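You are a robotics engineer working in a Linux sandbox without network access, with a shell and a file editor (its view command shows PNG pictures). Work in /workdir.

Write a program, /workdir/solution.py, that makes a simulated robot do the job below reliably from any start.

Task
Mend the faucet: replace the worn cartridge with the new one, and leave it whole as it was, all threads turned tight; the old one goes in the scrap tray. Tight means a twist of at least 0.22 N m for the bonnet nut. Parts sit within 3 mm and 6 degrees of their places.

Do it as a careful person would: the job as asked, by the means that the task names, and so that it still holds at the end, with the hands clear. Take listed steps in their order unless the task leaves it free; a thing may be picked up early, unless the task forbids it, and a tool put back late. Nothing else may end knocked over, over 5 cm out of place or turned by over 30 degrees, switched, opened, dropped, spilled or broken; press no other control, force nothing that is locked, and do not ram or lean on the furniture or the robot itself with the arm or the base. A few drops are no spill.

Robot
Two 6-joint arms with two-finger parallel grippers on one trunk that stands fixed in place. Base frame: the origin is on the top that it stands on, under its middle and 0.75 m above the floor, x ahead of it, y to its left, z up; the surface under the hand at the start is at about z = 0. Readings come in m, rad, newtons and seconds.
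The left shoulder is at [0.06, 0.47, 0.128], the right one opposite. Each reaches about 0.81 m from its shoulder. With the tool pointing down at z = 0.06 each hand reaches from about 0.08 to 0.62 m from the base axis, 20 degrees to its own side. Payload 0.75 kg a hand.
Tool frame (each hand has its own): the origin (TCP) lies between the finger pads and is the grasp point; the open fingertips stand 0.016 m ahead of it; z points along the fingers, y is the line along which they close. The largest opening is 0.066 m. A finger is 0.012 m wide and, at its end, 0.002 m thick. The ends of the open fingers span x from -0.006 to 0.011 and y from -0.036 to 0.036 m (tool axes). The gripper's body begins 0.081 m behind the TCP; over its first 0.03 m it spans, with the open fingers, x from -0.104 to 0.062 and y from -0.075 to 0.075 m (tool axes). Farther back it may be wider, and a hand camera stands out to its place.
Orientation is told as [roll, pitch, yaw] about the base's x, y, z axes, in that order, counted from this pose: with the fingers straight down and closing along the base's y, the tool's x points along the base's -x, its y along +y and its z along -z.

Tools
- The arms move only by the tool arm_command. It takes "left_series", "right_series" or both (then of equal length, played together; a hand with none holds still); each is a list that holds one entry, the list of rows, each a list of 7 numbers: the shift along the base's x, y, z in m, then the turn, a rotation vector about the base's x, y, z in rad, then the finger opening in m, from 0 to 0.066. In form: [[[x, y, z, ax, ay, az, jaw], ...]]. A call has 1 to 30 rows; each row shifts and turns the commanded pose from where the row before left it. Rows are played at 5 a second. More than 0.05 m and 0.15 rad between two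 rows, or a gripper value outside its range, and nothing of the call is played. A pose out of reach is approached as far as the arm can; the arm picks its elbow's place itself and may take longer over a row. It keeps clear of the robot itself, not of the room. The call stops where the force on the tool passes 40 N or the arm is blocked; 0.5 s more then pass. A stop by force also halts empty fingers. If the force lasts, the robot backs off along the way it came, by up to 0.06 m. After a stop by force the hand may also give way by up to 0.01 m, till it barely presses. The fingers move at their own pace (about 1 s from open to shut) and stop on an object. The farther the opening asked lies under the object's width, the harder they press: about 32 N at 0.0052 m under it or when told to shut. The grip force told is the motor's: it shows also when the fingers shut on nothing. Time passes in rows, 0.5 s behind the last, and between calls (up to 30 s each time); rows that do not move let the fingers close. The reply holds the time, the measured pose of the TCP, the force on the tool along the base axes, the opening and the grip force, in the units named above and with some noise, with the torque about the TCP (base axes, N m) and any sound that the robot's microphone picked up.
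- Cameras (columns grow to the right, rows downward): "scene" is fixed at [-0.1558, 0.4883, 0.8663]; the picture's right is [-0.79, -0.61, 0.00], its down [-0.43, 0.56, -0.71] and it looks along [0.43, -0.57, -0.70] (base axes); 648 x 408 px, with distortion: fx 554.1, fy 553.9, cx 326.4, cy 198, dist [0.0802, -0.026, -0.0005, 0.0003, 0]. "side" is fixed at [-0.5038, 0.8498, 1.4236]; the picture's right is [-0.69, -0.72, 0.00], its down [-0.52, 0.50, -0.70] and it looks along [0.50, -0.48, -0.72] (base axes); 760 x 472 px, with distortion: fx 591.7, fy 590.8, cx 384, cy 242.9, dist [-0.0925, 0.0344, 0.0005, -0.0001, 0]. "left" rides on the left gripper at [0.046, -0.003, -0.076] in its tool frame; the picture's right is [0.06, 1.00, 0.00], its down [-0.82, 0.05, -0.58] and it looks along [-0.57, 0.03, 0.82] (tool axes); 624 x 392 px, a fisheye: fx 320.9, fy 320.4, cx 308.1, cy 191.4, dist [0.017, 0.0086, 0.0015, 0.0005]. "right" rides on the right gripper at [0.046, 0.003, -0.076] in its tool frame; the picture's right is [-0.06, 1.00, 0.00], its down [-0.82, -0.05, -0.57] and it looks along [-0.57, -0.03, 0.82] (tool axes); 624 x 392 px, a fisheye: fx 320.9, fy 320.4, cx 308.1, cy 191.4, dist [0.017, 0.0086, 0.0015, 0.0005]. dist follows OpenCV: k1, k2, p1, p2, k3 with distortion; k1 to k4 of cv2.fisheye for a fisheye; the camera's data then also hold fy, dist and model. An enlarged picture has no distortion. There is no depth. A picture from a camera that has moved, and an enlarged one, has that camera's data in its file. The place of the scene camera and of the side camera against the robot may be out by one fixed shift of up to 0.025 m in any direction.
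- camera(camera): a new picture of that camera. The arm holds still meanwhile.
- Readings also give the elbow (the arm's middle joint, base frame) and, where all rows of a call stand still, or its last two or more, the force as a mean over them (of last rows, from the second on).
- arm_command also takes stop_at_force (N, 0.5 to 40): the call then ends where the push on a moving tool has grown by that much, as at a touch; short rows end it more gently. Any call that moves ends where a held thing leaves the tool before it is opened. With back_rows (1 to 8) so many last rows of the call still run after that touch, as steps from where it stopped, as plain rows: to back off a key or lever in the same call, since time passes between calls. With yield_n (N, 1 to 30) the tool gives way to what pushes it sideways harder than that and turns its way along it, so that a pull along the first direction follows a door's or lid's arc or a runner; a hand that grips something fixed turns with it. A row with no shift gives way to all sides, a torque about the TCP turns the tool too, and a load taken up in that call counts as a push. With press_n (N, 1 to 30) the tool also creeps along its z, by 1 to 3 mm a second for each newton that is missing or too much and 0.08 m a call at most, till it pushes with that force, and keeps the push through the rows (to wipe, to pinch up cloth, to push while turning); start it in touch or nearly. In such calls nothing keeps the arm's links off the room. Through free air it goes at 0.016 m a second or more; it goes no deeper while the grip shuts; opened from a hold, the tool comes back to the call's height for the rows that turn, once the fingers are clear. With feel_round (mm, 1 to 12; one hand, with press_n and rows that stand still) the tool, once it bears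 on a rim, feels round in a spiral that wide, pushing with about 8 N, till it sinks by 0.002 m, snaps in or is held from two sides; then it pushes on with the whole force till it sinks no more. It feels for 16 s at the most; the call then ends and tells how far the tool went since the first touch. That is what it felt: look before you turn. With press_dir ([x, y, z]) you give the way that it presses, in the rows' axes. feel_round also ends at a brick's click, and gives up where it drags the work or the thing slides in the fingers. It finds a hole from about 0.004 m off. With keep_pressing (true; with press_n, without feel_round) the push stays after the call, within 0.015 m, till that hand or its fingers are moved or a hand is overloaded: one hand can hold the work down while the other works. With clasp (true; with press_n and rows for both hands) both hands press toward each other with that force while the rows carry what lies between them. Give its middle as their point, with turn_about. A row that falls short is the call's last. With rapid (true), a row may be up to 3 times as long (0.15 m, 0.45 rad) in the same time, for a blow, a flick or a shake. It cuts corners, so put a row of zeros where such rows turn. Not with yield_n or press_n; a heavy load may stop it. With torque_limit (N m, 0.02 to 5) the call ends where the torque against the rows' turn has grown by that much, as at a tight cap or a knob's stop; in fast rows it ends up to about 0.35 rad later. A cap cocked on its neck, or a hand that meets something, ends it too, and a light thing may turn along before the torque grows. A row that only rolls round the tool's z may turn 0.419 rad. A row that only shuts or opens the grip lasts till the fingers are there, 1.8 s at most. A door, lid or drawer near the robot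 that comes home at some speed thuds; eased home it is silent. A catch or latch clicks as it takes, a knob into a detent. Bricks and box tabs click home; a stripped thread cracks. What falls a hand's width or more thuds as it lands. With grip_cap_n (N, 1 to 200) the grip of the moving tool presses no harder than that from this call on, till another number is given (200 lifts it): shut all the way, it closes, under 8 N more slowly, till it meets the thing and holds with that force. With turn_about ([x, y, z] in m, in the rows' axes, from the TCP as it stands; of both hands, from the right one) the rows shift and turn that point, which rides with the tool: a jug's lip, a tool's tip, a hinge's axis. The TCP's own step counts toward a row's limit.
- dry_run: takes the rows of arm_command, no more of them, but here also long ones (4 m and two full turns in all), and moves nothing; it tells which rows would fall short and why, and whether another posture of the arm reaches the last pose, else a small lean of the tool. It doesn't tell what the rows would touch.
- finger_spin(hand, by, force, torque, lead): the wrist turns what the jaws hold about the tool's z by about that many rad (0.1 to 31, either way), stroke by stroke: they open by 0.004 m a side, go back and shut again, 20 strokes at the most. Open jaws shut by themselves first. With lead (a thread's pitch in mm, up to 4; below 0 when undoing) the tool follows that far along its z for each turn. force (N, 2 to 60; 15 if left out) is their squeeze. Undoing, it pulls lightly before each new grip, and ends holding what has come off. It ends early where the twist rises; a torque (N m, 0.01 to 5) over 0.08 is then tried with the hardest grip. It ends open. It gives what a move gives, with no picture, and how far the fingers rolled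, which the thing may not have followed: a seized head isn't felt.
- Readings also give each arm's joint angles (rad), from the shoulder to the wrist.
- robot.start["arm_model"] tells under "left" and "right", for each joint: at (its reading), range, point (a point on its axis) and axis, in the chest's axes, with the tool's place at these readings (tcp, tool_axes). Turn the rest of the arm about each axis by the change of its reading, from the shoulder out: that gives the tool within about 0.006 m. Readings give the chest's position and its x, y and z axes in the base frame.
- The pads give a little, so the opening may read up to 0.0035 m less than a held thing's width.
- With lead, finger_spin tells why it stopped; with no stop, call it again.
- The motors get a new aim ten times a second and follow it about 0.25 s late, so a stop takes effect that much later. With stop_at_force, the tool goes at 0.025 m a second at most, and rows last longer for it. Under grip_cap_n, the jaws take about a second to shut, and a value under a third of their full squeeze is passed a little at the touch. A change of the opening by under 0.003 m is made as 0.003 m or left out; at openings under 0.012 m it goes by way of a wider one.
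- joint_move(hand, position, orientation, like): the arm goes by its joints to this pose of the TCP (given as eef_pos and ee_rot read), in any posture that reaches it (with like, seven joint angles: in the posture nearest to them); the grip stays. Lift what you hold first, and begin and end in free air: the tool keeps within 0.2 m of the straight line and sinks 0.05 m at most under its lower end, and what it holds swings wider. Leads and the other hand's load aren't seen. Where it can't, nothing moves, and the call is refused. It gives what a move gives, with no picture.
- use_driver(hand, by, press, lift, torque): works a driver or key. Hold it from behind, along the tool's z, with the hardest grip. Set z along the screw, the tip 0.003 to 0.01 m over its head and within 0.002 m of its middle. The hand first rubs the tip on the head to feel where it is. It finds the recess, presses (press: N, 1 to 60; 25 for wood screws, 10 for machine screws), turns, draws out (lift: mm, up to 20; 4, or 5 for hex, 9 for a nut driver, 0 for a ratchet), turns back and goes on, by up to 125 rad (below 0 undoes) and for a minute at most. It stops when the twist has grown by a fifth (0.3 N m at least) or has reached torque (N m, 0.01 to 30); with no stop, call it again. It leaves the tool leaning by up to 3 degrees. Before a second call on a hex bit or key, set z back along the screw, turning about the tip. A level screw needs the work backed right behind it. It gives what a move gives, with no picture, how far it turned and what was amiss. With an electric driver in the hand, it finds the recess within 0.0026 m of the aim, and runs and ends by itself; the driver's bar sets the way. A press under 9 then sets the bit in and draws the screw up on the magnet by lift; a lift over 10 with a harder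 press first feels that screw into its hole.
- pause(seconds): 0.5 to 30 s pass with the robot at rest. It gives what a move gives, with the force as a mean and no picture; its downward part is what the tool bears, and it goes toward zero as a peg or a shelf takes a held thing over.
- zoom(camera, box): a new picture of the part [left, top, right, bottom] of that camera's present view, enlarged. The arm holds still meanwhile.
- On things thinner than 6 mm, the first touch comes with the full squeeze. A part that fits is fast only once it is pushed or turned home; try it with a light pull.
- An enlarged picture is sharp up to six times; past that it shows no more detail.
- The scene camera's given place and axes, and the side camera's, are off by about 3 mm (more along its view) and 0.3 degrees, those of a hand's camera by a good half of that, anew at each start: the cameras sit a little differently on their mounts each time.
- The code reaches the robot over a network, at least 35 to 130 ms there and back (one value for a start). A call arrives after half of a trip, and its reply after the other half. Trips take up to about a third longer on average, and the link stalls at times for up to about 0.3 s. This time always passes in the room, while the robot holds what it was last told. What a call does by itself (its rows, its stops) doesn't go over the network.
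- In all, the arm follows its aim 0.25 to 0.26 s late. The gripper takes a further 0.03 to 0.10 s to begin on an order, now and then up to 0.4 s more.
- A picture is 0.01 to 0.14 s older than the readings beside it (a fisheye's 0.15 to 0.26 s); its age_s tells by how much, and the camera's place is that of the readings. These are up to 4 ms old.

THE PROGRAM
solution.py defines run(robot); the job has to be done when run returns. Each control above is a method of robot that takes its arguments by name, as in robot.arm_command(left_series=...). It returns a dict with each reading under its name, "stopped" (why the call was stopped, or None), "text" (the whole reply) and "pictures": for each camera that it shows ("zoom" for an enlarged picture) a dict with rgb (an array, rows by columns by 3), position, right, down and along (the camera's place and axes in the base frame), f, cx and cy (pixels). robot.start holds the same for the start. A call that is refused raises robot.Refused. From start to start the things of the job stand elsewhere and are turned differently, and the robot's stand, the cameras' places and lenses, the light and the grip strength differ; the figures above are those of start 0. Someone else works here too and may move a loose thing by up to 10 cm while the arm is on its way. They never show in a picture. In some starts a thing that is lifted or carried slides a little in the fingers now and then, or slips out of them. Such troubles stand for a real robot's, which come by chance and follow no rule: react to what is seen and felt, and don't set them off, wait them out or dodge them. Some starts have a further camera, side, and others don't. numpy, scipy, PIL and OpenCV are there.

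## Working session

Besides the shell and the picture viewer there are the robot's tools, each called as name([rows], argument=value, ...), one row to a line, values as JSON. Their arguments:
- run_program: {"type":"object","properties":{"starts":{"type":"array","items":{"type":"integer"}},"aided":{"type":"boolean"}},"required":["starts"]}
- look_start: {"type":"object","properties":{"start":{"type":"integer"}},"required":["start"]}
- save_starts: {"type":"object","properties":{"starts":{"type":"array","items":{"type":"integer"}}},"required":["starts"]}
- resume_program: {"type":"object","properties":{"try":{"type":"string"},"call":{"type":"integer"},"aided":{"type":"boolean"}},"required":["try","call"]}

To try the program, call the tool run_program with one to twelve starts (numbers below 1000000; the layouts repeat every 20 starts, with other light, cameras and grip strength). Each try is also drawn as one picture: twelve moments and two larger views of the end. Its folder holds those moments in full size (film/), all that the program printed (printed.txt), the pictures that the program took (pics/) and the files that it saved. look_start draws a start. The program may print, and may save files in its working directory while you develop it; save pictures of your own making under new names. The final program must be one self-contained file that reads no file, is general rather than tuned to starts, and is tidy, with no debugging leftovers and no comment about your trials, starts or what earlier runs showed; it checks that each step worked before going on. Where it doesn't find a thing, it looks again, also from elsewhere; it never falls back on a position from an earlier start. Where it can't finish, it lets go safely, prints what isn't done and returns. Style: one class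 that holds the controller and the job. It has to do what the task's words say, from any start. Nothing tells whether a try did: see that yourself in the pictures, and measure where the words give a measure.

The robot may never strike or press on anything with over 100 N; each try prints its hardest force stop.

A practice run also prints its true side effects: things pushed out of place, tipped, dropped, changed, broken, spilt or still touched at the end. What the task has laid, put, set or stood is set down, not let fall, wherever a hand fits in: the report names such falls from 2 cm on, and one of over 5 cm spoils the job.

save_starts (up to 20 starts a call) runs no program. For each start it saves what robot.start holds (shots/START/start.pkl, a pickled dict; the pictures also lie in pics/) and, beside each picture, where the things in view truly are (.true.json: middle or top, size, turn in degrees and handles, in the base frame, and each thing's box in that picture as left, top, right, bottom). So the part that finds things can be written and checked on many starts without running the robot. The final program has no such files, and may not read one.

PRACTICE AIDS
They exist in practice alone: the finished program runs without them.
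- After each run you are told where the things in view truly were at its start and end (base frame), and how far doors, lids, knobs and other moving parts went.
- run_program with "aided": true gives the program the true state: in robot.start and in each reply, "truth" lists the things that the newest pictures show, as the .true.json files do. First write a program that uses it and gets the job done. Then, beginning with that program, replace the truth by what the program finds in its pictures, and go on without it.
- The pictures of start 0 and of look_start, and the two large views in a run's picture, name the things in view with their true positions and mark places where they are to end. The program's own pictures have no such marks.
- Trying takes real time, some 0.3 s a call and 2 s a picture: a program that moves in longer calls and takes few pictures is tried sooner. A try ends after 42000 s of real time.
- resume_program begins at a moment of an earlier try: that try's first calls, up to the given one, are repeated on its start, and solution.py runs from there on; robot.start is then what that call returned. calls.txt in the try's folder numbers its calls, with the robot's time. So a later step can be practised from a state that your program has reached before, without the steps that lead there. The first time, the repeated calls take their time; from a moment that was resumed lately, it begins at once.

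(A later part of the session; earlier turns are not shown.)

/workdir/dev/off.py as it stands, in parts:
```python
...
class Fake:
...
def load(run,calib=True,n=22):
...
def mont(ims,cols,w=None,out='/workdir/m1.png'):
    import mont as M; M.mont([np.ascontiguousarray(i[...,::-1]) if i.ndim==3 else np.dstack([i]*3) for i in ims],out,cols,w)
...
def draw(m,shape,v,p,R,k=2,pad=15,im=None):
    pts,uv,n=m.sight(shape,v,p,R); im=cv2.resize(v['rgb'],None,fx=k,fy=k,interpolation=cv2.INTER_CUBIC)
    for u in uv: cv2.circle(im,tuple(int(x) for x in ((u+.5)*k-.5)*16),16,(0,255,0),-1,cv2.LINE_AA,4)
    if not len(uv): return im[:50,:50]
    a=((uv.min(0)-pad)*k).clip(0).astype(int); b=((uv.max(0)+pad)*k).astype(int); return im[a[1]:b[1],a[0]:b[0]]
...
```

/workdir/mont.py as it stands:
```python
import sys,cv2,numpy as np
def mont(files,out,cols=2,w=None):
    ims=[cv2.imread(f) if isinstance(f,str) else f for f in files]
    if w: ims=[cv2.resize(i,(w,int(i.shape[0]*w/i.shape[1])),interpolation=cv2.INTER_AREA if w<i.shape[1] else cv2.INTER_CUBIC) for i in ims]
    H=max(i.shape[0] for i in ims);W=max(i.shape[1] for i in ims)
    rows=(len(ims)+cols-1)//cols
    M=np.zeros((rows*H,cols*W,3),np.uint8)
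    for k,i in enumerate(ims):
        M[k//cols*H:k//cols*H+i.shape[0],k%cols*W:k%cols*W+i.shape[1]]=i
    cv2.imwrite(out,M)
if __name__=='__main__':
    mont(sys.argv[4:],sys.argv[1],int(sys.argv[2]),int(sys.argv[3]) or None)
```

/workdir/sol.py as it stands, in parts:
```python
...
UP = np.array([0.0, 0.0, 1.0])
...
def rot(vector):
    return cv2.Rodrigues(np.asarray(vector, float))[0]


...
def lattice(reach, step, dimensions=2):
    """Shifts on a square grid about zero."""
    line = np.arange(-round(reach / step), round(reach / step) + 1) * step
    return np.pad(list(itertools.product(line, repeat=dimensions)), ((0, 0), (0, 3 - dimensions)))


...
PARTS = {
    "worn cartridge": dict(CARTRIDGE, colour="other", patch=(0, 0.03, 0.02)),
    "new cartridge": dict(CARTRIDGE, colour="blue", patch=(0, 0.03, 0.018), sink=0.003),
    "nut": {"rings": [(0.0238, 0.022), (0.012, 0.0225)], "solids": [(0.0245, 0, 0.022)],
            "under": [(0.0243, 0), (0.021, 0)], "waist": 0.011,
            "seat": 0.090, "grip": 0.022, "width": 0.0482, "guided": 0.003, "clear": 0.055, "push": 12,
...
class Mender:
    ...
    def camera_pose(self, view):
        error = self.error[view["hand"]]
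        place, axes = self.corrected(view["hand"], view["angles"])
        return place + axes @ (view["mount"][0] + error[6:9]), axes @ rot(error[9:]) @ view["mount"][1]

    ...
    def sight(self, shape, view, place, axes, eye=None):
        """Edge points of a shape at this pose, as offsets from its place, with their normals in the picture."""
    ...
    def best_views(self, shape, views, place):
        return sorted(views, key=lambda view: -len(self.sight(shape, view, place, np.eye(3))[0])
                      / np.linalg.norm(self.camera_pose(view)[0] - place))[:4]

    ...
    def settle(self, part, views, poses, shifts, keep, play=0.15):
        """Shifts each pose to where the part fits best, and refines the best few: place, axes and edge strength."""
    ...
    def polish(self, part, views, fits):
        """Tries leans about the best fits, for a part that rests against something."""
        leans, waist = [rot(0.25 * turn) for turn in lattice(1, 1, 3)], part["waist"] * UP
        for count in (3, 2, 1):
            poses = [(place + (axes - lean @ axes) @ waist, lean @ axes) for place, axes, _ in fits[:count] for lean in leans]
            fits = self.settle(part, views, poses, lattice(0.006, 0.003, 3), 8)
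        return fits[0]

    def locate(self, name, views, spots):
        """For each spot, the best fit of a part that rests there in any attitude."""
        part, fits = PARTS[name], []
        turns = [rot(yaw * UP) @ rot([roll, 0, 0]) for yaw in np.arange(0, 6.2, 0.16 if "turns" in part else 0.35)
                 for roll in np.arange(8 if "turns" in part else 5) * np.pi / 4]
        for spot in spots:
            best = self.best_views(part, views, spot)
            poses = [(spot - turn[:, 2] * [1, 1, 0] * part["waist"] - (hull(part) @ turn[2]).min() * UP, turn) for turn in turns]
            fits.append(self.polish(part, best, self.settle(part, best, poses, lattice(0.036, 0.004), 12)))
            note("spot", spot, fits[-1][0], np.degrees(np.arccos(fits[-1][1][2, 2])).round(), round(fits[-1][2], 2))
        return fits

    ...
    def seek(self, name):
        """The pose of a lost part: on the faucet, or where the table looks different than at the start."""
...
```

```bash
cd /workdir && cat mk.sh dev/hook.py dev/d6.py dev/off.py dev/replay.py dev/cache.py dev/notes.sh dev/rec.sh; ls; ls dev dev/cache
```

```text
# usage: bash mk.sh [extra.py] [replay tuple]
cat sol.py ${1:-/dev/null} dev/hook.py > solution.py; echo "REPLAY=${2:-None}" >> solution.py


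import pickle as _pk, sys as _sys, io as _io, traceback as _tb, os as _os
np.set_printoptions(precision=4,suppress=True,linewidth=200)
class _Rob:
    def __init__(s,robot,replay=None):
        s._r=robot; s.Refused=robot.Refused; s.old=[]
        if replay:
            s.old=_pk.load(open(f'/workdir/runs/{replay[0]}/log.pkl','rb'))[:replay[1]+1]
        s.start=s.old[0][2] if s.old else robot.start; s.log=[('start',{},s.start)]; s.m=None
    def __getattr__(s,name):
        def f(**k):
            i=len(s.log)
            if i<len(s.old):
                assert s.old[i][0]==name,f'replay differs at {i}: {s.old[i][0]} vs {name}'
                r=s.old[i][2]
            else: r=getattr(s._r,name)(**k)
            s.log.append((name,k,r))
            if name!='camera' and name!='zoom' and s.m is not None:
                h=k.get('hand') or ('left' if 'left_series' in k else 'right'); o=s.m.now; s.m.now=r
                p,R=s.m.pose(h); s.m.now=o; fr=_sys._getframe(1); st=[]
                while fr and len(st)<4 and fr.f_code.co_name not in('work','run'): st.append(fr.f_code.co_name); fr=fr.f_back
                x=[t for t in r['text'].split('\n') if not t.startswith(('left','right','chest','time','stops so'))]
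                s.trace.append(f"{i} {h[0]} {'<'.join(st[1:])} p={(p*1000).round(1)} z={np.degrees(R[:2,2]).round(1)} yaw={np.degrees(np.arctan2(-R[0,1],R[1,1])):.1f} F={r[h+'_ft_force']} Tz={r[h+'_wrist_torque'][2]} o={r[h+'_opening']} {x or ''}")
            elif s.m is not None:
                s.trace.append(f"{i} cam {k['camera']} "+' '.join(f"|{t['name'].split()[-1] if 'cart' not in t['name'] else t['name'].split()[0]} {[round(c*1000) for c in t['centre']]} {t['yaw']:.0f} {t['tilt']}" for t in r.get('truth',[]) if 'centre' in t and t['name'] in('spare faucet','new cartridge','worn cartridge','trim dome','mixer lever','bonnet nut')))
            return r
        return f
def note(*a): _R.trace.append('    # '+' '.join(str(x) for x in a))
def run(robot):
    global _R
    _R=r=_Rob(robot,REPLAY); r.trace=[]
    m=(Dev if 'Dev' in globals() else Mender)(r); r.m=m
    try: m.work()
    except Exception:
        x=_tb.format_exc().split('\n'); r.trace.append('    # '+'\n'.join(x)); print(len(r.log),x[-2][:150])
    finally:
        _pk.dump(r.log,open('log.pkl','wb')); open('out.txt','w').write('\n'.join(r.trace)+'\n')

class Dev(Mender):
    def drop(s,h):
        name=s.held[h][0]; s.done.add(name); u=s.rng.random(); p,R=s.pose(h)
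        q=s.parking_spot(h,name); f=s.places['faucet'][0]
        if u<.3: q=q+(f-q)*s.rng.uniform(.3,.9); s.travel(h,np.r_[q[:2],.2],R)
        else:
            b=s.bearing(h,q)[0]; s.travel(h,np.r_[q[:2],.2],facing(b)); l=s.rng.uniform(.5,1.5)
            s.move(h,np.r_[q[:2],.16],facing(b,l))
        del s.held[h]; s.grip(h,PARTS[name]['width']+.004); s.grip(h,OPEN); note('DROP',name,round(u,2))
        s.move(h,np.r_[s.pose(h)[0][:2],.21],facing(heading(s.pose(h)[1]))); s.lose(name,'dropped')
    def put_away(s,h):
        name=s.held[h][0]
        if name in s.done or name in('lever','new cartridge'): return super().put_away(h)
        s.drop(h)
    def put_on(s,h):
        if s.held[h][0]=='new cartridge':
            if 'new cartridge' not in s.done: s.drop(h)
        super().put_on(h)
    def fit(s,name):
        if name=='nut': raise KeyError('end')
        super().fit(name)
    def work(s):
        s.done=set(); s.rng=np.random.default_rng(int(abs(s.now['right_eef_pos'][0]*1e4+s.now['left_joint angles'][3]*1e6)))
        super().work()
import sys,pickle,time,os; sys.path.insert(0,'/workdir')
from sol import *
import warnings; warnings.simplefilter("ignore"); os.path.exists("/workdir/m1.png") and os.remove("/workdir/m1.png")
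np.set_printoptions(precision=4,suppress=True,linewidth=200)
class Fake:
    def __init__(s,st): s.start=st
    def camera(s,camera): return s.r
def load(run,calib=True,n=22):
    L=pickle.load(open(f'/workdir/runs/{run}/log.pkl','rb')); f=Fake(L[0][2]); m=Mender(f); V=[]
    for i,(nm,k,r) in enumerate(L):
        if 'left_eef_pos' in r: m.now=r
        if nm=='camera' and k['camera'] in SIDE:
            f.r=r; v=m.look(k['camera']); v['i']=i; v['now']=m.now; v['truth']={t['name']:t for t in r.get('truth',[]) if 'centre' in t}; V.append(v)
    m.T={t['name']:t for t in L[0][2].get('truth',[]) if 'centre' in t}
    c=f'/workdir/runs/{run}/cal.pkl'
    if calib:
        if os.path.exists(c): m.error=pickle.load(open(c,'rb'))
        else: m.calibrate(V[:n]); pickle.dump(m.error,open(c,'wb'))
    return m,V
def mont(ims,cols,w=None,out='/workdir/m1.png'):
    import mont as M; M.mont([np.ascontiguousarray(i[...,::-1]) if i.ndim==3 else np.dstack([i]*3) for i in ims],out,cols,w)
def fingers(V):
    for h in SIDE:
        W=[v for v in V[:22] if v['hand']==h]; g=np.array([cv2.blur(v['rgb'].max(2),(3,3)) for v in W]); top=np.sort(g,0)[-2]
        clear=cv2.erode((top>.6*np.median(g[:,:100])).astype(np.float32),np.ones((9,9)))
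        for v in V:
            if v['hand']==h and v['now'][h+'_opening']>.06: v['clear']=clear
def draw(m,shape,v,p,R,k=2,pad=15,im=None):
    pts,uv,n=m.sight(shape,v,p,R); im=cv2.resize(v['rgb'],None,fx=k,fy=k,interpolation=cv2.INTER_CUBIC)
    for u in uv: cv2.circle(im,tuple(int(x) for x in ((u+.5)*k-.5)*16),16,(0,255,0),-1,cv2.LINE_AA,4)
    if not len(uv): return im[:50,:50]
    a=((uv.min(0)-pad)*k).clip(0).astype(int); b=((uv.max(0)+pad)*k).astype(int); return im[a[1]:b[1],a[0]:b[0]]
def sq(im,n=300):
    k=n/max(im.shape[:2]); im=cv2.resize(im,None,fx=k,fy=k,interpolation=cv2.INTER_AREA if k<1 else cv2.INTER_CUBIC); o=np.zeros((n,n,3),np.uint8); o[:im.shape[0],:im.shape[1]]=im[:n,:n]; return o
def grid(r,st,dims=(0,1)):
    a=np.arange(-r,r+1e-9,st); g=np.zeros((len(a)**len(dims),3)); g[:,list(dims)]=np.array(list(itertools.product(a,repeat=len(dims)))); return g
def ready(run,cal=None):
    m,V=load(cal or run); e=m.error; m.calibrate=lambda v:0; m.study(V[:22])
    if cal: m2,V=load(run,False); m.T=m2.T
    for v in V: v['clear']=m.clear[v['hand']]
    return m,V
def ringmap(m,V,poses,rs,zs,solids=[],middle=[]):
    a=np.linspace(0,2*np.pi,90,endpoint=False); out=np.zeros((len(zs),len(rs)))
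    for v,(p,R) in zip(V,poses):
        eye,E=m.camera_pose(v)
        for i,z in enumerate(zs):
            P=np.dstack([np.outer(rs,np.cos(a)),np.outer(rs,np.sin(a)),np.full((len(rs),90),z)])+np.r_[middle or [0,0],0]; T=np.c_[-np.sin(a),np.cos(a),0*a]
            u=m.pixels(v,(P@R.T+p-eye)@E); t=unit(m.pixels(v,((P+1e-4*T)@R.T+p-eye)@E)-u); e=m.sample(m.edge_map(v,0),u)*m.sample(v['clear'],u)[...,None]
            out[i]+=(e[...,0]*(t[...,1]**2-t[...,0]**2)-e[...,1]*2*t[...,0]*t[...,1]).mean(1)/len(V)
    return out
def peaks(a,rs,zs,n=8):
    a=a.astype(np.float32); pk=np.argwhere(a==cv2.dilate(a,np.ones((7,5)))); pk=sorted(map(tuple,pk),key=lambda c:-a[c])[:n]
    return ' '.join(f'({rs[j]*1000:.1f},{zs[i]*1000:.1f}):{a[i,j]:.2f}' for i,j in pk)
def heat(a,n=400): return sq(np.dstack([(a[::-1]/a.max()*255).clip(0).astype(np.uint8)]*3),n)
def full(run):
    import re
    m,V=ready(run); L=open(f'/workdir/runs/{run}/out.txt').read(); m.text=L
    he=[float(x) for x in re.findall(r"np.float64\(([-\d.e]+)\)",[l for l in L.split('\n') if "# {'left'" in l][0])[:2]]
    m.height_error=dict(zip(SIDE,he)); return m,V
"""offline replay of a run with the current sol.py + dev class; calls back after each look"""
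import sys,pickle,os; sys.path.insert(0,'/workdir')
import numpy as np
def replay(run,on_look=None,upto=10**9,src=None,quiet=True):
    code=open(src or f'/workdir/runs/{run}/solution.py').read().split('import pickle as _pk')[0]
    G={'note':(lambda *a:0) if quiet else print}; exec(code,G)
    L=pickle.load(open(f'/workdir/runs/{run}/log.pkl','rb'))
    class End(BaseException): pass
    class R:
        start=L[0][2]; Refused=type('Refused',(Exception,),{}); i=0
        def __getattr__(s,n):
            def f(**k):
                s.i+=1
                if s.i>=len(L) or s.i>upto: raise End()
                assert L[s.i][0]==n,(s.i,n,L[s.i][0]); return L[s.i][2]
            return f
    r=R(); m=G.get('Dev',G['Mender'])(r); m.G=G; look=m.look; m.log=L
    def lk(h):
        before=dict(m.held); v=look(h); v['i']=r.i; v['truth']={t['name']:t for t in L[r.i][2].get('truth',[]) if 'centre' in t}
        if on_look: on_look(m,v,before)
        return v
    m.look=lk
    try: m.work()
    except (End,KeyError): pass
    return m
"""cache the states at each first seek of a part, with the close views that followed"""
from replay import *
import copy
def strip(v): return {k:x for k,x in v.items() if k!='edges'}
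for run in sys.argv[1:]:
    S=[]
    def cb(m,v,before):
        if not hasattr(m,'_s'):
            m._s=m.seek
            def seek(name):
                if S and S[-1]['name']==name and name!='lever': 
                    if 'cartridge' in name: raise KeyError
                T=[t for n,k,r in m.log[:v0[0]+1] for t in r.get('truth',[]) if name in t['name'] and 'centre' in t]
                S.append(dict(name=name,truth=T[-1],start=m.log[0][2],close=[],state={k:copy.deepcopy(getattr(m,k)) for k in('error','height_error','places','fitted','slack','room','clear','table_tone','now')},views=[strip(x) for x in m.views],first=[strip(x) for x in m.first_views]))
                return m._s(name)
            m.seek=seek
        v0[0]=v['i']
        fr=sys._getframe(2).f_code.co_name
        if S and fr in('look_along','pick_up','hand_over'): S[-1]['close'].append(dict(strip(v),by=fr,held=copy.deepcopy(before),now=m.now))
    v0=[0]; replay(run,cb,upto=460 if run.endswith('024_start3') else 700)
    for i,s in enumerate(S): pickle.dump(s,open(f'/workdir/dev/cache/{run}_{i}.pkl','wb'))
# compact notes of a run
grep -E '^    #|heard|stopped|first touch' runs/$1/out.txt | grep -v "np.float64" | sed -E 's/^    # //; s/ +/ /g; s/\[ /[/g; s/z=\[[^]]*\] //; s/the commanded pose is now the measured one//' | cut -c1-${2:-210} | awk '{printf "%s%s", $0, (length($0)>60?"\n":" | ")}'; echo
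# summary of recoveries in a run
for r in "$@"; do echo == $r; grep -E '#|cam' /workdir/runs/$r/out.txt | python3 -c "
import sys,re
L=[l.rstrip() for l in sys.stdin]; on=False; name=''; last=''; spots=[]
for l in L:
    if 'TROUBLE' in l:
        on=True; m=re.search(r'the (lever|dome|nut|worn|new)',l); name=m.group(1) if m else name
    if ' cam ' in l:
        t=[x for x in l.split('|') if x.startswith(name+' ')]
        if t: last=l.split()[0]+' '+t[0]
        continue
    if '# spot' in l: spots.append((float(l.split()[-1]),l.split('] ',1)[1])); continue
    if spots: spots.sort(reverse=True); print('  best',spots[0][1],'next',[s[0] for s in spots[1:3]],'TRUE',last); spots=[]
    if on and not re.search('# (stock|park|faucet|miss|scrap)',l) or 'Error' in l or 'DROP' in l: print(l[4:150], last if re.search('along|hold',l) else '')
    if '# set' in l: on=False
"; done
dev
last.sh
m1.png
m2.png
mk.sh
mont.py
pics
runs
shots
sol.py
solution.py
start0
dev:
cache
cache.py
calib.py
d1.py
d2.py
d3.py
d4.py
d5.py
d6.py
e1.py
e10.py
e11.py
e2.py
e3.py
e4.py
e5.py
e6.py
e7.py
e8.py
e9.py
fitk.py
fr.py
fr2.py
fr3.py
holds.py
hook.py
kin.py
leaf.py
lib0.py
lib1.py
notes.sh
off.py
plot.py
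pnp.py
press.py
rec.sh
replay.py
sc.py
sol_v1.py
sol_v2.py
t1.py
t10.py
t11.py
t12.py
t13.py
t14.py
t15.py
t16.py
t17.py
t18.py
t19.py
t2.py
t20.py
t3.py
t4.py
t5.py
t6.py
t7.py
t8.py
t9.py
tmpl.png

dev/cache:
024_start0_0.pkl
024_start0_1.pkl
024_start0_2.pkl
024_start16_0.pkl
024_start16_1.pkl
024_start16_2.pkl
024_start3_0.pkl
024_start9_0.pkl
024_start9_1.pkl
024_start9_2.pkl
```

```bash
cd /workdir && cp sol.py dev/sol_v3.py && python3 - <<'E'
import re
s=open('sol.py').read()
s=s.replace('''            fits.append(self.polish(part, best, self.settle(part, best, poses, lattice(0.036, 0.004), 12)))
''','''            fits.append(self.polish(name, best, self.settle(name, best, poses, lattice(0.036, 0.004), 12)))
''')
open('sol.py','w').write(s)
E
git diff --stat 2>/dev/null; cp dev/sol_v3.py sol.py
cat > dev/c1.py <<'E'
from off import *
import sol,glob
from scipy.spatial.transform import Rotation as Ro
def state(f):
    S=pickle.load(open(f,'rb')); m=Mender(Fake(S['start']))
    for k,v in S['state'].items(): setattr(m,k,v)
    m.views,m.first_views=S['views'],S['first']; return m,S
if __name__=='__main__':
    sol.note=lambda *a: print('   ',*a)
    for f in sys.argv[1:]:
        m,S=state(f); t=S['truth']; print(f,S['name'],{k:t[k] for k in t if k in('centre','tilt','yaw')}, 'faucet',m.places['faucet'][0]); t0=time.time()
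        try: p,R=m.seek(S['name']); print(' ->',p+PARTS[S['name']]['waist']*R[:,2],np.degrees(np.arccos(R[2,2])).round(),round(time.time()-t0))
        except RuntimeError as e: print(e)
E
cd dev && python3 c1.py cache/024_start0_2.pkl cache/024_start16_2.pkl cache/024_start3_0.pkl
```

```text
cache/024_start0_2.pkl worn cartridge {'centre': [0.242, -0.271, 0.017], 'yaw': -44.0, 'tilt': 90} faucet [ 0.3694 -0.0758 -0.    ]
    spot [ 0.244 -0.264  0.   ] [ 0.2703 -0.244   0.0137] 90.0 0.31
    spot [ 0.16  -0.076  0.   ] [ 0.1864 -0.0549  0.0042] 83.0 0.12
    spot [ 0.408 -0.1    0.   ] [ 0.367  -0.0776  0.1013] 159.0 0.43
    spot [ 0.408  -0.1     0.0235] [ 0.3674 -0.0778  0.1007] 155.0 0.42
    spot [ 0.3694 -0.0758  0.068 ] [ 0.3547 -0.0654  0.1094] 137.0 0.28
    spot [ 0.3694 -0.0758  0.078 ] [ 0.351  -0.0874  0.1323] 146.0 0.22
    spot [ 0.3694 -0.0758  0.092 ] [ 0.3528 -0.1094  0.1425] 133.0 0.15
 -> [ 0.373  -0.0706  0.077 ] 159.0 21
cache/024_start16_2.pkl worn cartridge {'centre': [0.383, -0.278, 0.017], 'yaw': 121.0, 'tilt': 90} faucet [ 0.2256 -0.0244  0.    ]
    spot [ 0.376 -0.272  0.   ] [ 0.4131 -0.2578  0.0167] 91.0 0.26
    spot [0.148 0.    0.   ] [0.1992 0.0245 0.033 ] 132.0 0.12
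    spot [ 0.228 -0.072  0.   ] [ 0.2255 -0.0248  0.0974] 179.0 0.34
    spot [0.148  0.     0.0235] [ 0.188  -0.0342  0.0934] 142.0 0.08
    spot [ 0.228  -0.072   0.0235] [ 0.2255 -0.0248  0.0977] 178.0 0.34
    spot [ 0.2256 -0.0244  0.068 ] [ 0.2269 -0.0267  0.1033] 161.0 0.29
    spot [ 0.2256 -0.0244  0.078 ] [ 0.2317 -0.0335  0.1135] 157.0 0.26
    spot [ 0.2256 -0.0244  0.092 ] [0.2414 0.0138 0.1425] 139.0 0.14
 -> [ 0.2261 -0.0249  0.0714] 179.0 24
cache/024_start3_0.pkl dome {'centre': [0.027, 0.337, 0.017], 'yaw': -80.0, 'tilt': 0} faucet [0.2126 0.0583 0.    ]
    spot [0.056 0.328 0.   ] [0.012  0.3405 0.0247] 175.0 0.33
    spot [0.004 0.344 0.   ] [0.0152 0.3374 0.0278] 175.0 0.31
    spot [0.204 0.02  0.   ] [0.2449 0.0221 0.04  ] 175.0 0.15
    spot [0.204  0.02   0.0235] [0.2272 0.0622 0.0607] 131.0 0.16
    spot [0.2126 0.0583 0.09  ] [0.2114 0.0571 0.0794] 2.0 0.2
    spot [0.2126 0.0583 0.1   ] [0.234  0.0355 0.1224] 37.0 0.19
    spot [0.2126 0.0583 0.114 ] [0.2327 0.0429 0.1279] 36.0 0.19
 -> [0.0126 0.3396 0.0107] 175.0 17
```

```bash
cd /workdir/dev && cat > c2.py <<'E'
from c1 import *
sol.note=lambda *a:0
ims=[]
for f,sp in(('024_start0_2',[.244,-.264,0]),('024_start16_2',[.376,-.272,0]),('024_start3_0',[.027,.337,0])):
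    m,S=state(f'cache/{f}.pkl'); n=S['name']; V=m.views
    p,R,sc=m.locate(n,V,[np.array(sp)])[0]; print(p,sc)
    for v in m.best_views(PARTS[n],V,p):
        ims.append(sq(draw(m,PARTS[n],v,p,R,k=4),300))
    if n=='dome':
        for v in S['close'][:4]: print(v['by']); ims.append(sq(v['rgb'],300))
mont(ims,4)
E
python3 c2.py
```

```text
[ 0.2703 -0.244   0.0137] 0.3136504296788391
[ 0.4131 -0.2578  0.0166] 0.2625081579284938
[0.0147 0.3382 0.0273] 0.3114995108021413
look_along
look_along
pick_up
look_along
```

View /workdir/m1.png

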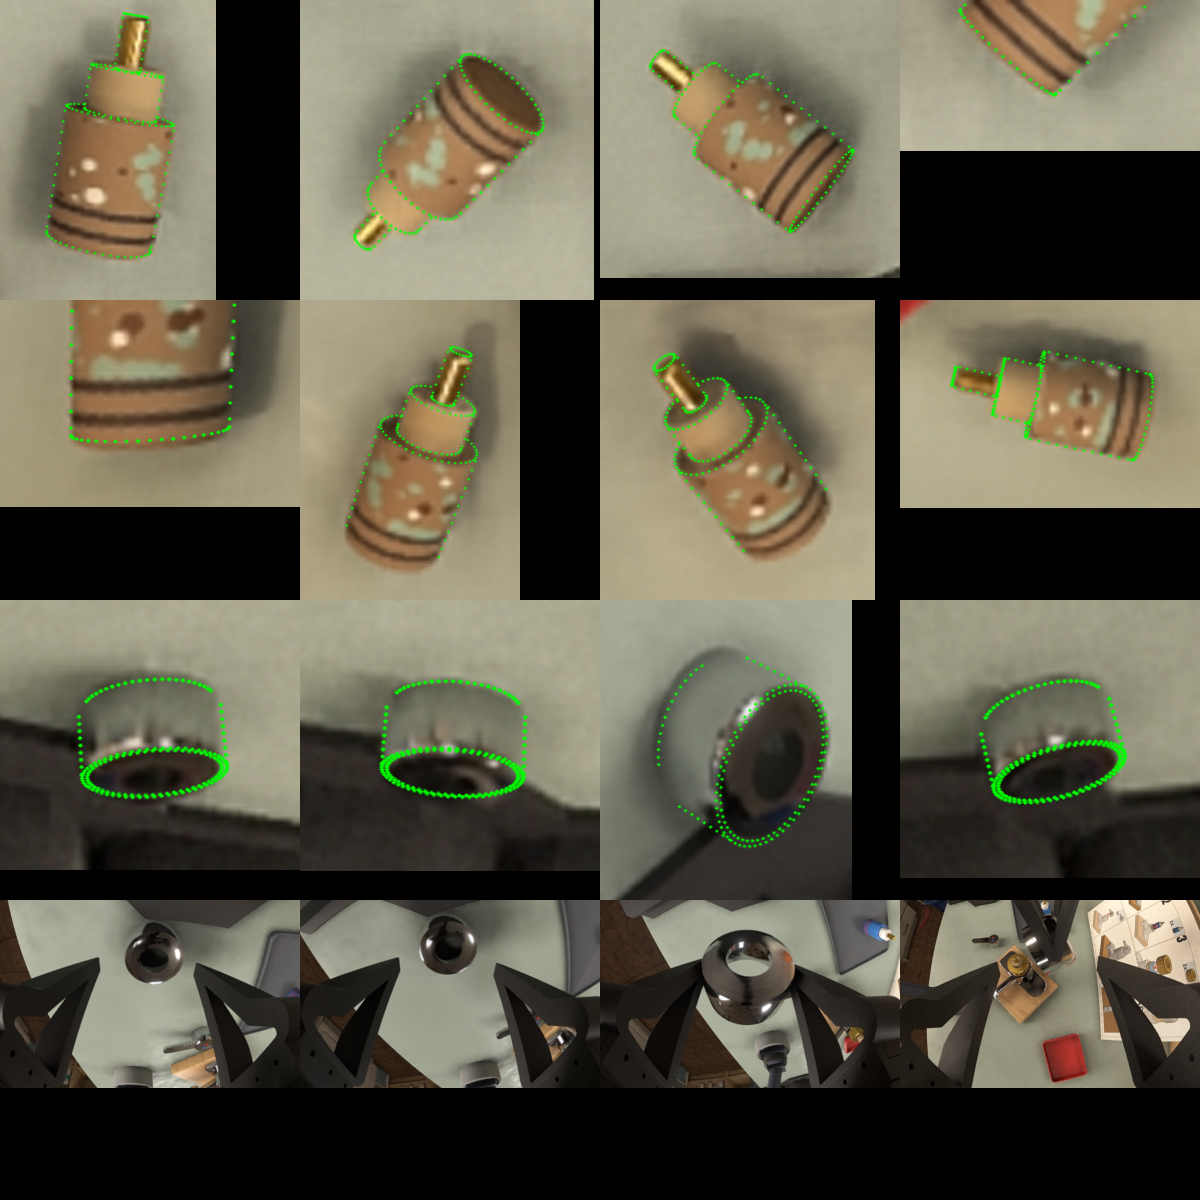

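```bash
cd /workdir/dev && cat > c3.py <<'E'
from c1 import *
sol.note=lambda *a:0
ims=[]
for f in sorted(glob.glob('cache/024*_[01].pkl')):
    m,S=state(f); n=S['name']; part=PARTS[n]
    if not S['close']: continue
    p,R=m.seek(n); v=S['close'][0]; m.now=v['now']; print(f,n,'true tilt',S['truth']['tilt'],'est',np.degrees(np.arccos(R[2,2])).round())
    w=p+part['waist']*R[:,2]; ax=m.camera_pose(v)[1]
    for flip in(0,1):
        T=R@rot([np.pi*flip,0,0]); q=w-part['waist']*T[:,2]
        fit=m.settle(part,[v],[(q+r*UP,T) for r in(-.005,0,.005)],lattice(.012,.002),3,.15)[0]
        V=m.best_views(part,m.views,p)[:2]+[v,v]
        f2=m.polish(part,V,m.settle(part,V,[(q+r*UP,T) for r in(-.005,0,.005)],lattice(.012,.002),3,.15))
        print('  flip',flip,round(fit[2],2),fit[0],len(m.sight(part,v,*fit[:2])[0]),'| both',round(f2[2],2),f2[0],np.degrees(np.arccos(f2[1][2,2])).round())
        ims.append(sq(draw(m,part,v,*fit[:2],k=3),200))
mont(ims,6)
E
python3 c3.py
```

```text
cache/024_start0_0.pkl dome true tilt 134 est 131.0
  flip 0 0.37 [ 0.235  -0.1194  0.0371] 135 | both 0.42 [ 0.2354 -0.1192  0.0367] 132.0
  flip 1 0.35 [ 0.2569 -0.1189  0.0156] 110 | both 0.35 [ 0.2572 -0.1188  0.016 ] 47.0
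cache/024_start0_1.pkl nut true tilt 180 est 177.0
  flip 0 0.41 [ 0.3789 -0.1967  0.0182] 117 | both 0.46 [ 0.3789 -0.1959  0.0204] 179.0
  flip 1 0.32 [ 0.3787 -0.1977 -0.0026] 103 | both 0.36 [ 0.3787 -0.198  -0.0024] 6.0
cache/024_start16_0.pkl dome true tilt 92 est 179.0
  flip 0 0.46 [ 0.1852 -0.3294  0.0305] 135 | both 0.49 [ 0.1852 -0.3295  0.0313] 176.0
  flip 1 0.36 [ 0.1841 -0.3274 -0.0006] 110 | both 0.35 [ 0.1843 -0.3267  0.0001] 6.0
cache/024_start16_1.pkl nut true tilt 180 est 180.0
  flip 0 0.43 [ 0.1093 -0.2765  0.02  ] 117 | both 0.51 [ 0.1087 -0.2768  0.0223] 177.0
  flip 1 0.36 [ 0.1108 -0.2765  0.0006] 103 | both 0.41 [ 0.1113 -0.2762  0.0001] 7.0
cache/024_start3_0.pkl dome true tilt 0 est 175.0
  flip 0 0.31 [0.0183 0.3302 0.0169] 135 | both 0.3 [0.0166 0.337  0.0189] 151.0
  flip 1 0.39 [ 0.0175  0.3352 -0.0024] 110 | both 0.34 [ 0.0175  0.3356 -0.0018] 1.0
cache/024_start9_0.pkl dome true tilt 180 est 179.0
  flip 0 0.45 [ 0.2432 -0.2167  0.0291] 135 | both 0.5 [ 0.2432 -0.217   0.0297] 177.0
  flip 1 0.33 [ 0.2435 -0.2173  0.0016] 110 | both 0.34 [ 0.2446 -0.2207 -0.0025] 4.0
cache/024_start9_1.pkl nut true tilt 0 est 5.0
  flip 0 0.48 [ 0.1169 -0.3257 -0.0017] 103 | both 0.59 [ 0.1168 -0.3264 -0.0008] 2.0
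  flip 1 0.28 [ 0.1173 -0.326   0.018 ] 117 | both 0.37 [ 0.1168 -0.3277  0.0202] 175.0
```

View /workdir/m1.png

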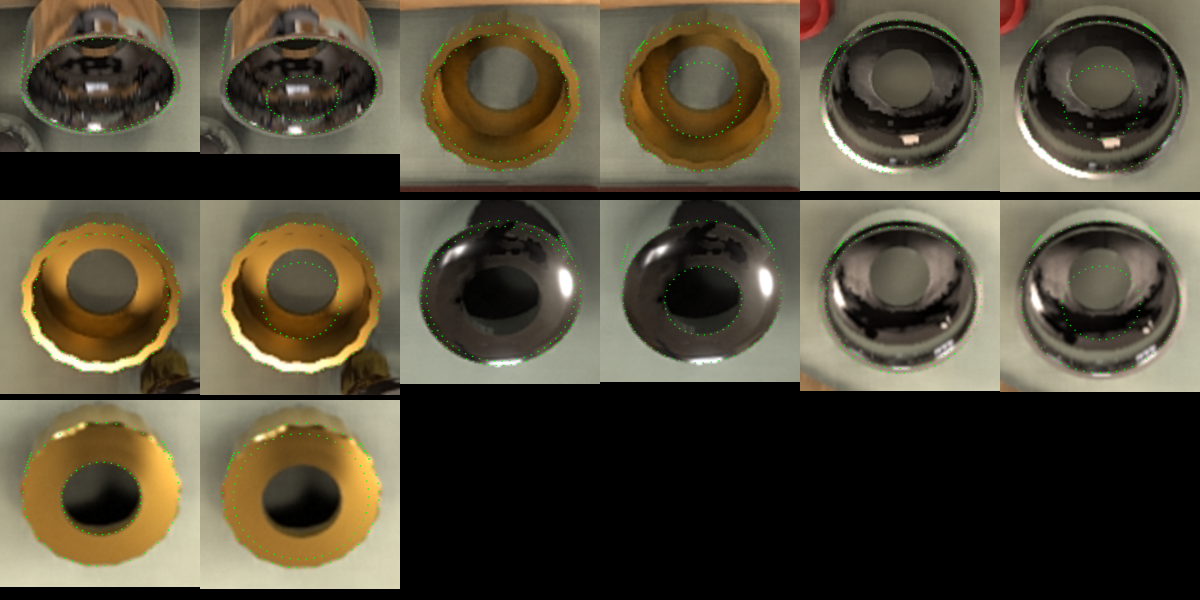

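```bash
cd /workdir && grep -n "TROUBLE" runs/024_start0/out.txt | cut -c1-160 | head -20; n=$(grep -n "farther" runs/024_start0/out.txt | head -1 | cut -d: -f1); head -$n runs/024_start0/out.txt | grep -E "^[0-9]+ l " | tail -22 | cut -c1-260; grep -oE "\['.*'\]" runs/024_start0/out.txt | sed -E 's/[0-9.]+/N/g' | sort | uniq -c | cut -c1-250
```

```text
142:    # TROUBLE the dome dropped
435:    # TROUBLE the nut dropped
651:    # TROUBLE the worn cartridge dropped
765:    # TROUBLE the worn cartridge could not be gripped
766:    # TROUBLE row 1 steps farther than a row can; nothing moved
767:    # TROUBLE row 1 steps farther than a row can; nothing moved
768:    # TROUBLE row 1 steps farther than a row can; nothing moved
769:    # TROUBLE row 1 steps farther than a row can; nothing moved
770:    # TROUBLE row 1 steps farther than a row can; nothing moved
629 l move<steer<descend p=[338.4 -61.6 140.9] z=[28.1 -8.9] yaw=155.9 F=[2.4, -4.6, 3.3] Tz=0.07 o=0.066 
630 l move<steer<descend p=[338.4 -61.3 134.7] z=[27.9 -8.4] yaw=155.9 F=[-1.8, 5.6, 0.1] Tz=0.01 o=0.066 
631 l move<steer<descend p=[340.7 -60.8 128.2] z=[27.6 -8. ] yaw=155.4 F=[-3.2, 10.6, -0.6] Tz=0.08 o=0.066 
632 l move<steer<descend p=[342.4 -62.8 122.4] z=[27.6 -8.1] yaw=155.7 F=[-3.7, 9.8, -0.3] Tz=0.08 o=0.066 
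633 l move<steer<descend p=[345.6 -64.2 118.4] z=[27.7 -8. ] yaw=155.9 F=[-3.8, 12.5, -0.9] Tz=0.11 o=0.066 
634 l move<steer<descend p=[350.1 -64.6 113.9] z=[27.7 -8. ] yaw=156.0 F=[-4.6, 11.7, 0.1] Tz=0.13 o=0.066 
635 l move<steer<descend p=[353.1 -67.4 110.9] z=[27.7 -8.5] yaw=155.6 F=[-1.2, 5.1, 1.5] Tz=0.09 o=0.066 
636 l move<steer<descend p=[355.1 -67.7 104.4] z=[27.7 -8.3] yaw=155.5 F=[-1.4, 5.5, 0.4] Tz=0.11 o=0.066 
637 l move<steer<descend p=[359.4 -67.9 101.5] z=[27.9 -8.7] yaw=155.7 F=[-0.8, -1.3, 3.1] Tz=0.12 o=0.066 
638 l move<steer<descend p=[359.9 -68.8  95.6] z=[27.9 -8.7] yaw=155.6 F=[-0.4, 0.3, 3.4] Tz=0.05 o=0.066 
639 l move<steer<descend p=[359.6 -69.   90.5] z=[27.7 -8.2] yaw=155.7 F=[-5.4, 12.0, 0.6] Tz=-0.14 o=0.066 
640 l move<steer<descend p=[360.8 -69.3  87.4] z=[27.6 -8.1] yaw=155.6 F=[-5.3, 13.0, -0.8] Tz=-0.09 o=0.066 
641 l move<steer<descend p=[362.8 -70.4  86.6] z=[27.6 -8.1] yaw=155.5 F=[-4.7, 11.7, -1.0] Tz=-0.06 o=0.066 
642 l move<steer<descend p=[363.7 -70.9  86.1] z=[27.7 -8.1] yaw=155.5 F=[-5.8, 10.8, 0.0] Tz=0.02 o=0.066 
643 l move<steer<descend p=[365.5 -71.4  84.8] z=[27.9 -8.2] yaw=155.6 F=[-3.1, 4.3, 1.5] Tz=0.08 o=0.066 
644 l grip<seize<pick_up p=[362.1 -74.8  84.2] z=[27.8 -8.7] yaw=155.5 F=[-1.3, -4.5, 4.5] Tz=0.01 o=0.0564 
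645 l grip<seize<pick_up p=[367.3 -72.1  83. ] z=[27.8 -8.6] yaw=155.9 F=[1.3, -8.5, 2.5] Tz=0.08 o=0.066 
646 l move<seize<pick_up p=[345.  -58.5 121.8] z=[27.6 -6.8] yaw=156.2 F=[5.5, -15.5, -0.5] Tz=-0.11 o=0.066 
647 l move<pick_up<recover p=[329.5 -64.5 213.7] z=[29.  -7.6] yaw=155.7 F=[-3.7, 14.7, -4.9] Tz=-0.1 o=0.066 
649 l move<travel<pick_up p=[338.4 -65.  186.2] z=[27.  -8.9] yaw=156.6 F=[6.2, -18.8, 4.1] Tz=0.11 o=0.066 
650 l move<look_along<pick_up p=[334.4 -60.6 131. ] z=[26.8 -9.8] yaw=156.5 F=[5.7, -16.0, 1.0] Tz=0.07 o=0.066 
652 l move<pick_up<recover p=[333.7 -64.7 215. ] z=[ 27.5 -11.6] yaw=155.9 F=[-5.2, 14.2, -5.1] Tz=-0.03 o=0.066 
      1 ['heard: pop']
      3 ['heard: thud']
```

```bash
cd /workdir && grep -h "# grip" runs/02[2-4]*/out.txt | cut -c6- | tr '\n' ';'; echo; grep -h "# set" runs/01[89]*/out.txt runs/02[0-4]*/out.txt | sed -E 's/.*[ []([-0-9.]+) *\]/\1/' | sort -n | tr '\n' ' '; echo; grep -h "# seated" runs/01[89]*/out.txt runs/02[0-4]*/out.txt | cut -c13- | sort | tr -s ' ' | tr '\n' ';'; echo; cat last.sh; ls runs | tail -30 | tr '\n' ' '
```

```text
 grip right (6, 17) 3.5 0.0 5; grip right (0, 0) 0.0 0.0 1; grip right (6, 1) 8.9 0.0 3; grip right (7, 5) 8.7 0.5 19; grip right (6, 23) 6.0 0.0 3; grip left (8, 18) 40.4 37.4 40; grip left (5, 19) 40.4 37.4 31; grip left (5, 18) 38.8 35.8 30; grip right (6, 10) 6.0 0.0 1; grip right (6, 0) 6.0 0.0 0; grip left (6, 9) 37.0 34.0 1; grip left (7, 15) 39.4 36.4 16; grip left (6, 22) 39.0 36.0 14; grip left (6, 5) 37.0 34.0 1; grip left (7, 18) 39.0 36.0 14; grip left (6, 7) 38.7 35.7 12; grip left (6, 0) 38.2 35.2 4; grip left (7, 14) 39.1 36.1 14; grip left (6, 12) 51.2 48.2 17; grip left (6, 19) 37.6 34.6 3; grip left (5, 4) 39.8 36.8 14; grip left (5, 18) 45.0 42.0 19; grip left (6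, 15) 37.8 34.8 3; grip left (7, 23) 37.4 34.4 14; grip left (6, 16) 38.2 35.2 14; grip left (6, 16) 39.6 36.6 18; grip left (7, 17) 48.0 45.0 18; grip left (7, 1) 48.2 45.2 17; grip left (6, 22) 6.3 0.3 5; grip left (6, 11) 6.3 0.3 6; grip right (6, 0) 6.0 0.0 1; grip right (0, 20) 0.4 0.4 5; grip right (6, 8) 46.5 38.5 27; grip right (6, 11) 46.3 38.3 17; grip left (5, 12) 37.9 34.9 51; grip right (6, 5) 45.0 37.0 27; grip right (6, 5) 43.0 35.0 26; grip right (6, 21) 47.0 39.0 28; grip left (5, 14) 44.8 41.8 45; grip right (6, 4) 43.2 35.2 24; grip right (6, 4) 43.5 35.5 27; grip right (6, 13) 43.1 35.1 4; grip right (6, 5) 43.4 35.4 24; grip right (6, 4) 47.1 39.1 26; grip left (5, 22) 40.7 37.7 42; grip right (6, 8) 44.1 36.1 26; grip left (5, 11) 43.4 40.4 50; grip right (6, 4) 46.0 38.0 25;
-4.2 -4. -3. -2.5 -2.3 -2.3 -2.3 -2.2 -2.1 -1.9 -1.8 -1.8 -1.7 -1.6 -1.6 -1.4 -1.4 -1.4 -1.3 -1.3 -1.3 -1.2 -1.1 -1.1 -1.1 -1.1 -0.9 -0.9 -0.9 -0.8 -0.8 -0.6 -0.6 -0.6 -0.5 -0.5 -0.4 -0.3 -0.3 -0.2 -0.1 -0.1 0.5 0.7 1. 1.1 1.3 1.9 2.3 2.5 3. 3.1 3.1 
 dome [ 0. 0.4 -1.7] 0.0 0.41; dome [ 0.2 0.1 -0.7] 0.0 0.37; dome [ 0.2 0.3 -0.6] 0.0 0.5; dome [ 0.2 -0.1 -0.9] 0.0 0.4; dome [ 0.2 -0.2 -1.2] 0.0 0.37; dome [ 0.2 -0.5 -1.6] 0.0 0.44; dome [ 0.5 0.3 -1.2] 0.0 0.5; dome [-0. 0.1 -1.8] 0.0 0.35; dome [-0.1 -0.2 -1.7] 0.0 0.36; lever [ 0. -0.1 0.1] -0.1 0.49; lever [ 0.1 0.3 -0.8] -0.2 0.54; lever [ 0.1 -0. -0.3] -0.5 0.48; lever [ 0.1 -0.2 -0.8] -0.5 0.47; lever [ 0.2 0.5 -1.8] -0.4 0.56; lever [ 0.2 -0. 0.4] -0.0 0.48; lever [ 0.2 -0. -1.1] -1.5 0.42; lever [ 0.3 0. -0.2] -3.8 0.44; lever [ 0.3 -0. -1.2] -0.8 0.41; lever [ 0.3 -0.1 -0.9] -2.3 0.51; lever [ 0.4 -0. -0.7] 0.1 0.52; lever [0. 0. 0.8] -1.0 0.47; lever [0.3 0.1 0.5] -1.6 0.48; new cartridge [ 0. -0.1 -1.8] 0.0 0.32; new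 cartridge [-0. 0.1 -0.7] 0.0 0.41; new cartridge [-0.2 -0.3 -0.4] 0.0 0.31; new cartridge [-0.3 0.3 1.3] 0.0 0.49; new cartridge [-0.3 0.3 2.1] 0.0 0.51; new cartridge [-0.3 0.4 2. ] 0.0 0.49; new cartridge [-0.3 0.7 1.8] 0.0 0.47; new cartridge [-0.4 0.3 -0.2] 0.0 0.4; new cartridge [-0.5 0.3 1.3] 0.0 0.42; new cartridge [0.1 0.6 2. ] 0.0 0.51; nut [ 0.1 0.1 -0.9] 0.0 0.4; nut [ 0.1 0.3 -1. ] 0.0 0.37; nut [ 0.1 -0. 0.4] 0.0 0.36; nut [ 0.2 -0.1 -0.2] 0.0 0.34; nut [ 0.3 0.2 -0.6] 0.0 0.42; nut [-0. -0.1 -0.2] 0.0 0.37; nut [0. 0.1 0.3] 0.0 0.37; nut [0.1 0.1 0.4] 0.0 0.4; nut [0.2 0. 0.8] 0.0 0.39;
d=$(ls -dt runs/* | head -1); cut -c1-${3:-220} $d/out.txt | sed -E 's/\] \[[0-9., ]+\] /] /' | awk '/^       [a-z]/{sub(/^ +/," | "); printf "%s",$0; next}{printf "\n%s",$0}' ; ls $d/pics/*.png | grep -v -e 000_ -e side | xargs python3 mont.py m1.png ${1:-4} ${2:-420}
018_start0 018_start16 018_start9 019_start21 019_start22 019_start24 019_start25 019_start26 019_start27 019_start28 019_start3 019_start30 019_start31 019_start32 019_start33 020_start22 021_start22 022_start13 022_start34 022_start35 022_start4 022_start6 022_start7 023_start13 023_start6 023_start7 024_start0 024_start16 024_start3 024_start9 
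```

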